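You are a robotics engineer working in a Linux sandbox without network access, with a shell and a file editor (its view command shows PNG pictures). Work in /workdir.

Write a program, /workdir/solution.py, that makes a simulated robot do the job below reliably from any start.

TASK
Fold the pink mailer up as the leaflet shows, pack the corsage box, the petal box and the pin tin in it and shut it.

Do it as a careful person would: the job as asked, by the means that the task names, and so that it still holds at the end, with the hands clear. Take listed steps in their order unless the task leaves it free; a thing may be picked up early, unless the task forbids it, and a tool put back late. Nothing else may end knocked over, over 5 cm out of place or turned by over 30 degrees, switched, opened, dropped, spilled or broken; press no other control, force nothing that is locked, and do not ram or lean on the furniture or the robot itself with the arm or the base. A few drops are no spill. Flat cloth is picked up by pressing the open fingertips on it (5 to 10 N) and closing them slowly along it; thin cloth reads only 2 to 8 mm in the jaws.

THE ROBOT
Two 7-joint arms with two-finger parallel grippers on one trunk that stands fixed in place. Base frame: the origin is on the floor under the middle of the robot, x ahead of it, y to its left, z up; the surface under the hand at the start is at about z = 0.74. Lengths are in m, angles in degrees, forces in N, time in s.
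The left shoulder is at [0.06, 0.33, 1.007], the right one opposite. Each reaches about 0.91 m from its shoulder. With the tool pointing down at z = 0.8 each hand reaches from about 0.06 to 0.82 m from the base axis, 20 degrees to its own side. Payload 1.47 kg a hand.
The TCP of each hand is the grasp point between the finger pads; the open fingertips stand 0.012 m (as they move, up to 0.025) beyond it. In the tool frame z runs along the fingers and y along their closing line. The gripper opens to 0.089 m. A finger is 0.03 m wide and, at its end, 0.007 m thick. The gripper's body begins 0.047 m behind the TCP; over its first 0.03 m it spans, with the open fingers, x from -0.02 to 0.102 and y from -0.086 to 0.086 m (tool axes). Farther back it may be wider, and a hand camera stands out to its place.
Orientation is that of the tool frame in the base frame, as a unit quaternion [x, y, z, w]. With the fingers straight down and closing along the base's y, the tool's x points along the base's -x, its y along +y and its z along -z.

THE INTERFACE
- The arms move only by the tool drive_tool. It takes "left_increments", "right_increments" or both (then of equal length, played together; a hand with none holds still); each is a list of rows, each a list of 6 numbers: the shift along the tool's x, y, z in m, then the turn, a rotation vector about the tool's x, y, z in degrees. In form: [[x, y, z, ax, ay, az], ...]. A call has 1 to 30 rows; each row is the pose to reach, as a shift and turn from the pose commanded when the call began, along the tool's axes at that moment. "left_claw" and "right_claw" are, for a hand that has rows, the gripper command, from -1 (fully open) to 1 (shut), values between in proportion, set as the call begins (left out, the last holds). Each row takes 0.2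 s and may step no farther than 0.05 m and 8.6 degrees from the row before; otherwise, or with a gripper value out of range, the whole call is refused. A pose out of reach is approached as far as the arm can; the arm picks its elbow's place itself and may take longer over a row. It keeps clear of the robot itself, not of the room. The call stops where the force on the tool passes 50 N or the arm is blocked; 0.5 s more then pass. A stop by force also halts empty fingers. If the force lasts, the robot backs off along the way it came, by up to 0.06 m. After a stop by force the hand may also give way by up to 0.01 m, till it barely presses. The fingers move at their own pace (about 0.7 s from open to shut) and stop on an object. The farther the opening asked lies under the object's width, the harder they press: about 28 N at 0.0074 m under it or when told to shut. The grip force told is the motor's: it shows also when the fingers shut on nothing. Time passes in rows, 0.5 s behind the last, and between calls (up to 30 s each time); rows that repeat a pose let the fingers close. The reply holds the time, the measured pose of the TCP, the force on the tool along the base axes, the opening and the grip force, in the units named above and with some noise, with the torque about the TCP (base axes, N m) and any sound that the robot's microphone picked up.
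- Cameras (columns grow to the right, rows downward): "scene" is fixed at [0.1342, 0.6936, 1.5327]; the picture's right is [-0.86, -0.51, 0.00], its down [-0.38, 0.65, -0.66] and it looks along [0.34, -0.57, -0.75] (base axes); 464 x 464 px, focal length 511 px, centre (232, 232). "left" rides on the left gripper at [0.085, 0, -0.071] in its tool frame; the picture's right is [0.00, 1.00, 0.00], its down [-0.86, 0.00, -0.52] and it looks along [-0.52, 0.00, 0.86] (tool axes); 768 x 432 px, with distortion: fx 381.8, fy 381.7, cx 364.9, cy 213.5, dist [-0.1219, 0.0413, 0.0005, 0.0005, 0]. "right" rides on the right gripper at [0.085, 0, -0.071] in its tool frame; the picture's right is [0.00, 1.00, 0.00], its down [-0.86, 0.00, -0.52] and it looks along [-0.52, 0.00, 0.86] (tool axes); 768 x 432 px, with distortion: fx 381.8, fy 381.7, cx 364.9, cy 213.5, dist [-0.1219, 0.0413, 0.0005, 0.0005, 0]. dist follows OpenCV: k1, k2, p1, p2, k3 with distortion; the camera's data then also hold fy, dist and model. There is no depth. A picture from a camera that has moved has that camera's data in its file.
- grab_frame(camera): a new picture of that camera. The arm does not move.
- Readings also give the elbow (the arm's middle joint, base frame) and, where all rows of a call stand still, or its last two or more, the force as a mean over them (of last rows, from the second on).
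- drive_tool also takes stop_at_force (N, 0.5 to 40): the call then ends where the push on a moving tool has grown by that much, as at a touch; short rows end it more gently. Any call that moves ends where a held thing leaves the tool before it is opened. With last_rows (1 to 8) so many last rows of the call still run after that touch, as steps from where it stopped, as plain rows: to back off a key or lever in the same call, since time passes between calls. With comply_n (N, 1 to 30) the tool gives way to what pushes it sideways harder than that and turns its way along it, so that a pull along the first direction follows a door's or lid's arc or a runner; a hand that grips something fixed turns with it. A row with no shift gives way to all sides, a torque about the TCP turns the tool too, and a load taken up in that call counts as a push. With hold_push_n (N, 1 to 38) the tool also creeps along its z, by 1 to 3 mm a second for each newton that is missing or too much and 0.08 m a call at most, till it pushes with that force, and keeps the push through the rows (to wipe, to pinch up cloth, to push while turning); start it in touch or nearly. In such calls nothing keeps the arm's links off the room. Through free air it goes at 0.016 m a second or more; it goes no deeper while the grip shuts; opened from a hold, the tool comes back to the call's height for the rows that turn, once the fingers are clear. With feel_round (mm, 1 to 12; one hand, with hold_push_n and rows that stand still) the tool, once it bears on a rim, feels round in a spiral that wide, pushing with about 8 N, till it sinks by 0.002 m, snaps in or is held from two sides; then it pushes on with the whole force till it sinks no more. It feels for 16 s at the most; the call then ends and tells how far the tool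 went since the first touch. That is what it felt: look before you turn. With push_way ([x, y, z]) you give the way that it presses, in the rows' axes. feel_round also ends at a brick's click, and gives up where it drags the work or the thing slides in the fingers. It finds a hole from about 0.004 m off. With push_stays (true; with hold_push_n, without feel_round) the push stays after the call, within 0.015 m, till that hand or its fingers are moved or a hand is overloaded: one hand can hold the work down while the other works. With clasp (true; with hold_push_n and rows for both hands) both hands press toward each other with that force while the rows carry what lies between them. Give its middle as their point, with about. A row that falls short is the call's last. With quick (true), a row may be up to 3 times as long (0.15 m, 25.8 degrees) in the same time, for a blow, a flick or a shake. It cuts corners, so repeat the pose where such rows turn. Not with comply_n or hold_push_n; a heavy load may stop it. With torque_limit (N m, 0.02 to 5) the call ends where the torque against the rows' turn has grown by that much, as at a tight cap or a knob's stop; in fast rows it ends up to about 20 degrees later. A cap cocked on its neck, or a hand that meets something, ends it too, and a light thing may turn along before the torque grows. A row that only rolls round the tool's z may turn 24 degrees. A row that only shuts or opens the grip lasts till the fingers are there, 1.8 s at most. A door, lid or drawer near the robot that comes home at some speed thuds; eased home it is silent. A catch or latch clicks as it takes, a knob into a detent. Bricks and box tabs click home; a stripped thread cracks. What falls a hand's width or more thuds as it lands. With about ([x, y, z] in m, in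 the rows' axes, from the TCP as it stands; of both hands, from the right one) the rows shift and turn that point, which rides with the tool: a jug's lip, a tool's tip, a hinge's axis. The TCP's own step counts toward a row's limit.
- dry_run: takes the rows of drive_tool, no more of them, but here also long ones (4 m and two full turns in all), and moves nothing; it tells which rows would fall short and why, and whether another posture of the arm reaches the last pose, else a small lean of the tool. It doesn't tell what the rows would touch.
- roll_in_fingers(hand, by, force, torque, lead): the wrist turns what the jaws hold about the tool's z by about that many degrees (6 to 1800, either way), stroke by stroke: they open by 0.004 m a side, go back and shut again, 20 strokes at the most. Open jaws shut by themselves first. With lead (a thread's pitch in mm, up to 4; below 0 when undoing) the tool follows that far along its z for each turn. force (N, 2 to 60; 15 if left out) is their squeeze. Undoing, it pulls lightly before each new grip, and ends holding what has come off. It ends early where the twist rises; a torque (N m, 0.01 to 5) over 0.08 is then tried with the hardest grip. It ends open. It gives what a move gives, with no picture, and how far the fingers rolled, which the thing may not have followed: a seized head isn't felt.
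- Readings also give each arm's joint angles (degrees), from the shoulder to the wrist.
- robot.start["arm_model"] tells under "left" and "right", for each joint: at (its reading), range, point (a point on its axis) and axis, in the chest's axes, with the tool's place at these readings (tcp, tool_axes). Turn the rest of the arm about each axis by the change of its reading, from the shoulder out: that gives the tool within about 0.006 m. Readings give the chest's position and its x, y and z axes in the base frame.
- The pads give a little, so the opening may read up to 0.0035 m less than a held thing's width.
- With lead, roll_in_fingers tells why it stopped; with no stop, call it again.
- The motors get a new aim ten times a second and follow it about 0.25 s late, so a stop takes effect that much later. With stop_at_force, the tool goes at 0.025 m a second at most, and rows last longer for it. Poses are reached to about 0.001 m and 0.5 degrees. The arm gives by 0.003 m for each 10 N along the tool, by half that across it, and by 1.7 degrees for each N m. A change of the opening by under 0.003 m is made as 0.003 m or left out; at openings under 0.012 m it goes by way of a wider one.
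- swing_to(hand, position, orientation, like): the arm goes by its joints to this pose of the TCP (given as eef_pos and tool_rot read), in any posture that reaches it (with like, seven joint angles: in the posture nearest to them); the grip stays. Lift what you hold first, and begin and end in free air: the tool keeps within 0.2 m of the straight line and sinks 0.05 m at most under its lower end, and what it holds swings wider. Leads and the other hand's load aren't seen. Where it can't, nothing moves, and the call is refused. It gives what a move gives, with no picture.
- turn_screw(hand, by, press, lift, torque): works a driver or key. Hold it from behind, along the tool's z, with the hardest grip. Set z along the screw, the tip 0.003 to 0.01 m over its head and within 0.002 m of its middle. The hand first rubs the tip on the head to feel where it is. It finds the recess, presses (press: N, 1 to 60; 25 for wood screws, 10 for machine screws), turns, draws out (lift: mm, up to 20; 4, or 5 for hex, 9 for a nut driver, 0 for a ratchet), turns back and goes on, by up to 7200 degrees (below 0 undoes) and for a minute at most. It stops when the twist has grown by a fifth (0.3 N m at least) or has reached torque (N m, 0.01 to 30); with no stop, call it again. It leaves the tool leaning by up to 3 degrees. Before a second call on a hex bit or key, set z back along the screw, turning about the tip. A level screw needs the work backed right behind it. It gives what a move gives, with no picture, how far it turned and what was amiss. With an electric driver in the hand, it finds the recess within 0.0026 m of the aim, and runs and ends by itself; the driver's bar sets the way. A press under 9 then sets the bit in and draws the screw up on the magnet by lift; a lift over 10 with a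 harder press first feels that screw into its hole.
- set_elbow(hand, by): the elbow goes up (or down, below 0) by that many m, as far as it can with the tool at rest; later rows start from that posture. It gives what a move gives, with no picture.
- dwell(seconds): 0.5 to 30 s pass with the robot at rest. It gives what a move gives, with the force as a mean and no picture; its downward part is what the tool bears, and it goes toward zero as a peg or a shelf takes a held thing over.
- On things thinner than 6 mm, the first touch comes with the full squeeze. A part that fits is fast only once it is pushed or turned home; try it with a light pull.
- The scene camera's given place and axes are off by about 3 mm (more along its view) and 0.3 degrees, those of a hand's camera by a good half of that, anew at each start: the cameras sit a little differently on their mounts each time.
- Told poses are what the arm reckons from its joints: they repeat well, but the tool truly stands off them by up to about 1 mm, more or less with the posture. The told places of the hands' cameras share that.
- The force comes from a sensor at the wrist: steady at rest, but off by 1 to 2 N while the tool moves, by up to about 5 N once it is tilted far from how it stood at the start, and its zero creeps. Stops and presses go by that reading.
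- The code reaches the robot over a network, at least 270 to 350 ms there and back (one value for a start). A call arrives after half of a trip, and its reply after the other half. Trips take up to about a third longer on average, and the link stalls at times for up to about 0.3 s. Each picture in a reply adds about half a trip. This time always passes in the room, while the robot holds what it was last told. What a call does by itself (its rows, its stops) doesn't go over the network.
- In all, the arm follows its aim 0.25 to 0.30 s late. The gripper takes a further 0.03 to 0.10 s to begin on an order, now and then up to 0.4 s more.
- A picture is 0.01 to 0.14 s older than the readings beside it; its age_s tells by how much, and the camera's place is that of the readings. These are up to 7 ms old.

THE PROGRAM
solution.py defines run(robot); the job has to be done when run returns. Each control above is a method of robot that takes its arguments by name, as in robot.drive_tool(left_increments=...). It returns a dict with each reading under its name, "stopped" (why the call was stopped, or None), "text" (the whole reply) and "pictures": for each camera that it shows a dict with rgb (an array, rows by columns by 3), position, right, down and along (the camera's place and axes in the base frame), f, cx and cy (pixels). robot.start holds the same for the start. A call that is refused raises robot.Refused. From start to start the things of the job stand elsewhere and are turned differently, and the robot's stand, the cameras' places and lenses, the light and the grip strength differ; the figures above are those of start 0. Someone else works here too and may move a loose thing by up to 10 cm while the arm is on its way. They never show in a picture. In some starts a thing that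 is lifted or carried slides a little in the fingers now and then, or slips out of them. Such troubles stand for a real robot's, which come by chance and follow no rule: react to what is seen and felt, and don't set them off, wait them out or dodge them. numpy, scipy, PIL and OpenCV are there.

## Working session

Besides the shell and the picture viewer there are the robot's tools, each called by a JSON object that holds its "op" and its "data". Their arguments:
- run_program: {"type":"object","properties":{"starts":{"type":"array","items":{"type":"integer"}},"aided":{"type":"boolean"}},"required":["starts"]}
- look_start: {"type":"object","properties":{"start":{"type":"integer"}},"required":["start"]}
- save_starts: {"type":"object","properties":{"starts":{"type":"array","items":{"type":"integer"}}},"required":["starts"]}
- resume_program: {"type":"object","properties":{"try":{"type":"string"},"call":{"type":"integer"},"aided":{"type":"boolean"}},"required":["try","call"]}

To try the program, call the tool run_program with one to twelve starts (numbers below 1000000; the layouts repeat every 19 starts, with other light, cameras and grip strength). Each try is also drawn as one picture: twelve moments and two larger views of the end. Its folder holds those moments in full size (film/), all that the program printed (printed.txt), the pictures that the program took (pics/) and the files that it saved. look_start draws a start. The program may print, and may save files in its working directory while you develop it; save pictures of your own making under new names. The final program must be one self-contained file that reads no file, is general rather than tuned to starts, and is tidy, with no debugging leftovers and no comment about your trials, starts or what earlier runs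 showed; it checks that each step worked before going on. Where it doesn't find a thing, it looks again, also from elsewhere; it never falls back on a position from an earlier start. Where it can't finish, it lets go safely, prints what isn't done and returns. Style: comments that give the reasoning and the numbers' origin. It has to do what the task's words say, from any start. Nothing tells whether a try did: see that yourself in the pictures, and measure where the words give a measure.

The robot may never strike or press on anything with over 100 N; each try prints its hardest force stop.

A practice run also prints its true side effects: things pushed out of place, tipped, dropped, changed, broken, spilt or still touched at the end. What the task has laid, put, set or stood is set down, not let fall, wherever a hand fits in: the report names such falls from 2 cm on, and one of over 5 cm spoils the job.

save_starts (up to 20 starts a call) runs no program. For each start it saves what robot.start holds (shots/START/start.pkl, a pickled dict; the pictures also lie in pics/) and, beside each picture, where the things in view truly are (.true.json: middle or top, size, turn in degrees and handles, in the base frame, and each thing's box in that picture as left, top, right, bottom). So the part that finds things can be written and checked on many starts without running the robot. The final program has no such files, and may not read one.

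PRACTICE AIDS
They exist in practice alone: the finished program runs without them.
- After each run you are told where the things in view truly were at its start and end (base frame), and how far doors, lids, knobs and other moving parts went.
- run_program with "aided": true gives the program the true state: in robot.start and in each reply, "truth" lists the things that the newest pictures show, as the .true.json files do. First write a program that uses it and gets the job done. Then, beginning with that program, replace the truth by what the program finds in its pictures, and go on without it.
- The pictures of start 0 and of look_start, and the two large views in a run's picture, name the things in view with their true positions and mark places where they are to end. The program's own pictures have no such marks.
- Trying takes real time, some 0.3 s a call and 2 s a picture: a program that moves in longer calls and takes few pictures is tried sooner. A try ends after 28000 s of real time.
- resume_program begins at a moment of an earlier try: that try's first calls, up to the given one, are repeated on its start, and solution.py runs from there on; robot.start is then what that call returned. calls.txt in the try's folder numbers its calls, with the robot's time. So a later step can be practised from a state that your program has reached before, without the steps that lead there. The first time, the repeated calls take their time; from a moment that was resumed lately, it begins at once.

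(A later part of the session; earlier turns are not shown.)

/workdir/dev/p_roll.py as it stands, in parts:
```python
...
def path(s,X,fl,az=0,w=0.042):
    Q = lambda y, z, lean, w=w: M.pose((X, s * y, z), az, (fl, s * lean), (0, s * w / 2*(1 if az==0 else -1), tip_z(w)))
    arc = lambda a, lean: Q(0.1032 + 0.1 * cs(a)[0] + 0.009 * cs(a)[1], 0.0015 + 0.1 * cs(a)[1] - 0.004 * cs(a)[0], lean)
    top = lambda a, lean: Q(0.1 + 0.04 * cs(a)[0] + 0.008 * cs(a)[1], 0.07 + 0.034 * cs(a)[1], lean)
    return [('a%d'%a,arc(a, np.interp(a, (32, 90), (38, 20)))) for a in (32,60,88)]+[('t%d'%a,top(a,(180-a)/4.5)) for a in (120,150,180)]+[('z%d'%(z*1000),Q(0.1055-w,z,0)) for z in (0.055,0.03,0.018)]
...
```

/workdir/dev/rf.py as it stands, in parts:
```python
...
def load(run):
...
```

```bash
cd /workdir && ls runs/088_start120/film | head -20 && ls runs/088_start120/pics | wc -l && ls runs/088_start120/pics | grep png | tail -32 | tr '\n' ' ' && cat fin/j_lid.py
```

```text
00_0s.png
01_19s.png
02_60s.png
03_91s.png
04_124s.png
05_175s.png
06_221s.png
07_311s.png
08_387s.png
09_480s.png
10_660s.png
11_715s.png
144
197_left.png 198_right.png 211_left.png 212_right.png 218_left.png 219_right.png 240_left.png 241_right.png 246_left.png 247_right.png 268_left.png 269_right.png 277_right.png 283_left.png 290_right.png 291_left.png 294_right.png 300_left.png 307_right.png 308_left.png 311_right.png 317_left.png 324_right.png 325_left.png 329_left.png 330_right.png 364_left.png 365_right.png 379_left.png 380_right.png 389_left.png 390_right.png 

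# ---------------------------------------------------------------- the lid

# Corners of the two shut fingertips and of their thicker part behind, from the tip, in tool axes.
FINGERTIP = np.array([(x, y, 0) for x in (-0.015, 0.015) for y in (-0.006, 0.006)]
                     + [(x, y, -0.012) for x in (-0.011, 0.011) for y in (-0.013, 0.013)])


def touching(P, point, normal):
    """Pose P, placed so that the shut fingers just touch the card at this point of its middle plane."""
    return P.put(point + normal * (CARD / 2 + (FINGERTIP @ (P.R.T @ -normal)).max()), TIP)


def toward_front(M, angle):
    """Direction at this angle from the blank's x, over the top toward the front wall."""
    return M.vec(cs(angle)[0], 0, cs(angle)[1])


def lid_pose(M, A, x, y, up, s, lean, at):
    """A pose given as for an upright lid (x behind it, up from its hinge), turned with it to angle A."""
    return M.pose(LID_HINGE + V(x, y, up), -90 * s, lean, at).turned(M.vec(0, 1, 0), 90 - A, M.pt(*LID_HINGE))


def wing_pose(M, A, s, x, out, opening, swing=0):
    """From the side, the front fingertip at x behind the lid and `out` beyond the wing's hinge."""
    y = s * (0.092 + out)
    return lid_pose(M, A, x, y, 0.072 if s > 0 else 0.06, s, (0, 75 * s), (0, s * opening / 2, tip_z(opening))).turned(
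        V(0, 0, -s), swing, M.pt(LID_HINGE[0] + x, y, 0))


def fold_wing(job, M, A, s, openings):
    """A finger rolls the wing round to the lid's inside, with the other finger behind the lid.
    Closing them then creases it without any push on the box. The hand stays on."""
    w = 0.051
    job.go(s, wing_pose(M, A, s, 0.028, 0.08, w, 15), wing_pose(M, A, s, 0.028, 0.04, w, 15), opening=w)
    job.go(s, *(wing_pose(M, A, s, 0.014 * cs(a)[0] - 0.039 * cs(a)[1], 0.037 * cs(a)[0] + 0.004 * cs(a)[1], w, 15 - a / 6)
                for a in range(0, 91, 15)), wing_pose(M, A, s, -0.039, -0.011, w), step=0.007)
    job.state[SIDE[s] + ' wing'] = 98
    job.grip(s, 0.036, wing_pose(M, A, s, -0.033, -0.011, 0.036))
    job.go(s, wing_pose(M, A, s, -0.033, -0.033, 0.036), step=0.006)
    for w in openings:
        if job.grip(s, w, wing_pose(M, A, s, 0.0015 - max(w, 0.007), -0.033, max(w, 0.007))) < 0.009:
            break
    if not 0.004 < job.opening(s) < openings[-1] + 0.011:
        raise Hitch('the wing is not between the fingers')


def leave_wing(job, M, A, s):
    for w in (0.025, 0.045, 0.07):
        job.grip(s, w, wing_pose(M, A, s, 0.003 - w, -0.033, w))
    job.go(s, wing_pose(M, A, s, 0.008 - w, -0.03, w), wing_pose(M, A, s, 0.008 - w, 0.06, w), step=0.025)


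def fold_flap(job, M, A):
    """A shut left finger bends the tuck flap to 150 degrees, which leaves it at 79. Farther, and it would not
    spring against the front wall to keep the lid shut; less, and steering it in would push the box away."""
    def bending(angle):
        P = M.pose((0, 0, 0), -90, (np.interp(angle, (0, 60, 150), (12, 0, -12)), 15))
        point = (M.pt(*LID_HINGE) + 0.12 * toward_front(M, A) + M.vec(0, -0.01, 0)
                 + np.interp(angle, (0, 60), (0.043, 0.038)) * toward_front(M, A + angle))
        return touching(P, point, toward_front(M, A + angle - 90))

    job.go(1, bending(-25).up(0.04), bending(-25), opening=0)
    job.go(1, *(bending(a) for a in range(-15, 121, 15)), step=0.01)
    job.state['flap'] = 79
    job.go(1, *(bending(a) for a in (135, 142, 149, 155, 155)), step=0.005)
    job.go(1, *(bending(a) for a in range(140, 59, -20)), bending(60).up(0.03), step=0.015)


def fold_lid_parts(job):
    """The left hand steadies the lid by its flap while the right folds its wing. The right then
    holds on, and the left folds the flap and the other wing."""
    job.let_go()
    job.both([watch_pose(job.box, 1)], [gate(job.box).up(0.05), watch_pose(job.box, -1)])
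    job.drag(1)
    job.park(1)
    job.look({'lid': job.angle('lid')})
    flat = job.angle('flap') < 25
    M, A = job.box if flat else job.hold(1), job.lid_angle

    def on_flap(up):
        return lid_pose(M, A, 0, -0.04 + 0.36 * (up - 0.125), up, 1, (0, 20), TIP)

    above = M.pose((0.03, 0.15, 0.28), -90, (0, 25))
    if flat:
        job.go(1, above, on_flap(0.21), on_flap(0.195), opening=0.05)
        job.go(1, on_flap(0.125), step=0.015)
        job.pinch(1, 'tuck flap')
    fold_wing(job, M, A, -1, (0.018, 0, 0))
    if flat:
        job.release(1, 0.03, on_flap(0.2))
    else:
        job.let_go()
        job.go(1, above)
    if job.angle('flap') < FLAP_IN:
        fold_flap(job, M, A)
    if job.angle('L wing') < WING_IN:
        job.go(1, M.pose((0.08, 0.18, 0.24), -90, (5, 50)))
        # Shut only to 13 mm, this wing rests just past 90 degrees: clear of the wall, and of the things.
        fold_wing(job, M, A, 1, (0.026, 0.013) if job.angle('L wing') < 60 else (0.022, 0))
        leave_wing(job, M, A, 1)
    job.go(1, watch_pose(M, 1).up(0.12))
    leave_wing(job, M, A, -1)
    job.travel(-1, watch_pose(M, -1).up(0.12))       # high enough to have the flap in the picture
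    job.look({'flap': 79, 'L wing': 90, 'R wing': 103}, sweep(0, 125, 'flap', 'L wing', 'R wing'))


SPAN = 0.085     # opening of the left hand across the lid's hinge


def on_lid(M, angle):
    """The open left hand, its front finger on the lid. From 142 degrees on it turns about the other
    fingertip, which then stands behind the back wall as a stop: the light box slides under 0.3 N."""
    a, axis = max(angle, 142), M.vec(0, 1, 0)
    P = M.pose((0.064, -0.024, 0.054), -90, (0, 40), (-0.015, -SPAN / 2, tip_z(SPAN)))
    P = P.turned(axis, 187 - a, P.p).about((-0.015, SPAN / 2, tip_z(SPAN)))
    return P.turned(axis, 0.2 * (angle - a), P.p).moved(SPAN * (toward_front(M, angle) - toward_front(M, a)))


def from_front(M, point, normal):
    """The shut right fingers on something that faces the robot."""
    return touching(M.pose((0, 0, 0), 90, (-25, -48)), point, normal)


def lower_lid(job):
    """The left hand brings the lid down to 146 degrees, while a right finger holds the box by a wall's top.
    On the way it bends the lid to 158, so that its fold no longer pushes the box off the stop."""
    M, A = job.box, min(job.lid_angle, 140)

    def on_wall(z):
        return M.pose((-0.037, -0.093, z), 0, (0, -65), TIP)

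    if A < 125:
        job.go(-1, on_wall(0.09).moved(M.vec(0, -0.08, 0.04)), on_wall(0.085), opening=0)
        job.go(-1, on_wall(0.06), step=0.002, touch=4)
        job.go(-1, job.aim[-1].up(-0.006), step=0.003)
    behind = 0.025 * toward_front(M, A - 90) + M.vec(0.006, 0, 0)
    job.go(1, on_lid(M, A).moved(behind + M.vec(0.01, 0.16, 0.02)), on_lid(M, A).moved(behind), opening=SPAN)
    job.state['lid'] = 45
    if job.go(1, *(on_lid(M, a) for a in np.linspace(A, 158, 20)), step=0.01, touch=20):
        raise Hitch('something catches under the lid')
    job.go(1, on_lid(M, 152), on_lid(M, 146), step=0.01)


def tuck_flap(job):
    """A right finger, in line with the stop, steers the flap in while the lid goes down: at 152
    degrees of the lid, the flap's end is level with the front wall and clears it from 102 on."""
    M = job.box

    def steering(lid, flap):
        hinge = M.pt(*LID_HINGE) + 0.12 * toward_front(M, lid) + M.vec(0, -0.016, 0)
        down = toward_front(M, lid + flap)
        reach = min(0.04, (hinge[2] - TABLE - 0.086) / -down[2])       # the fingertip stays above the front wall
        return from_front(M, hinge + reach * down, toward_front(M, lid + flap - 90))

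    first = steering(146, 55).moved(M.vec(-0.02, 0, 0.01))
    aside = first.moved(M.vec(0, -0.1, 0))
    lower_lid(job)
    job.go(-1, job.aim[-1].moved(M.vec(0, -0.02, 0.02)), aside, step=0.03, opening=0)
    for flap in (114, 117, 120):      # each new try steers farther
        job.both([on_lid(M, 146)], [first], step=0.03)
        job.go(-1, *(steering(146, a) for a in np.linspace(60, flap, 6)), step=0.005)
        angles = np.linspace(146, 158, 8)
        job.play({1: [on_lid(M, a) for a in angles],
                  -1: [steering(a, np.interp(a, (153, 158), (flap, flap - 4))) for a in angles]})
        job.go(-1, job.aim[-1].moved(M.vec(-0.035, -0.015, 0.01)), aside, step=0.03)
        # On top of the wall the flap props up the lid; outside of it, it springs back to 79 degrees.
        if job.go(1, on_lid(M, 163), step=0.002, touch=5):
            continue
        if not job.fit([job.view(HAND[s]) for s in HAND], {'lid': 71, 'flap': 99}, sweep(59, 104, 'flap'), least=0.4):
            raise Hitch('the mailer is not seen as expected')
        if job.angle('flap') > 90:
            return
    raise Hitch('the flap does not go in')


def shut_lid(job):
    """Only friction keeps the lid shut. So while the left hand presses it home, the right pushes the front
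    wall snug against the flap, and the left then lifts off too slowly for the lid to gather speed."""
    M = job.box
    wall = from_front(M, M.pt(-0.0615, -0.03, 0.052), M.vec(-1, 0, 0))
    if job.lid_angle < 160:
        tuck_flap(job)
    else:
        job.both([on_lid(M, 160).moved(M.vec(0.01, y, 0.04)) for y in (0.14, 0)] + [on_lid(M, 160)],
                 [wall.moved(M.vec(-0.04, -0.1, 0.05))], openings={1: SPAN, -1: 0})
    job.go(1, *(on_lid(M, a) for a in range(164, 191, 4)), step=0.003, touch=12)
    down = job.aim[1]
    job.both([down.up(-0.004)], [wall.moved(M.vec(-0.04, -0.04, 0.03)), wall.moved(M.vec(-0.02, 0, 0))], step=0.02)
    job.go(-1, wall.moved(M.vec(0.012, 0, 0)), step=0.002, touch=3)
    job.go(-1, job.aim[-1].moved(M.vec(-0.025, -0.02, 0.02)), step=0.01)
    job.go(1, down.moved(M.vec(0.003, 0, 0.008)), step=0.001)

    # With its camera underneath, the left hand looks level along the lid, where any gap stands out.
    level = M.pose((0, 0.2, 0.12), 90, (0, 38))
    job.both([job.aim[1].up(0.07), level.up(0.06), level], [watch_pose(M, -1, 70)], step=0.03)
    inside = [{'lid': a, 'flap': 179 - a} for a in range(70, 93, 2)]
    outside = [{'lid': a, 'flap': f} for a in range(35, 70, 5) for f in range(40, 91, 10)]
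    job.look({'lid': 90, 'flap': 89}, [inside + outside])
```

```bash
cd /workdir && cat > /tmp/mont.py <<'E'
import sys,glob,json,os,numpy as np
from PIL import Image,ImageDraw
run=sys.argv[1]; ds=sorted(glob.glob(f'runs/{run}_start*'))
W,H=384,216; im=Image.new('RGB',(W*4,H*((2*len(ds)+3)//4)))
for i,d in enumerate(ds):
    c=[]
    for f in sorted(glob.glob(d+'/pics/*_right.json'),key=lambda f:int(os.path.basename(f).split('_')[0])):
        j=json.load(open(f)); p=j['position']
        if p[1]>0.15 and 0.95<p[2]<1.0 and j['along'][2]<-0.8: c.append(f)
    a=Image.open(c[-1].replace('.json','.png')).resize((W,H))
    last=sorted(glob.glob(d+'/pics/*_right.png'),key=lambda f:int(os.path.basename(f).split('_')[0]))[-1]
    b=Image.open(last).resize((W,H))
    for k,x in enumerate((a,b)):
        ImageDraw.Draw(x).text((4,4),d[-3:],fill='yellow'); n=2*i+k; im.paste(x,(W*(n%4),H*(n//4)))
im.save('/tmp/m.png')
E
python /tmp/mont.py 088
```

```text
(no output)
```

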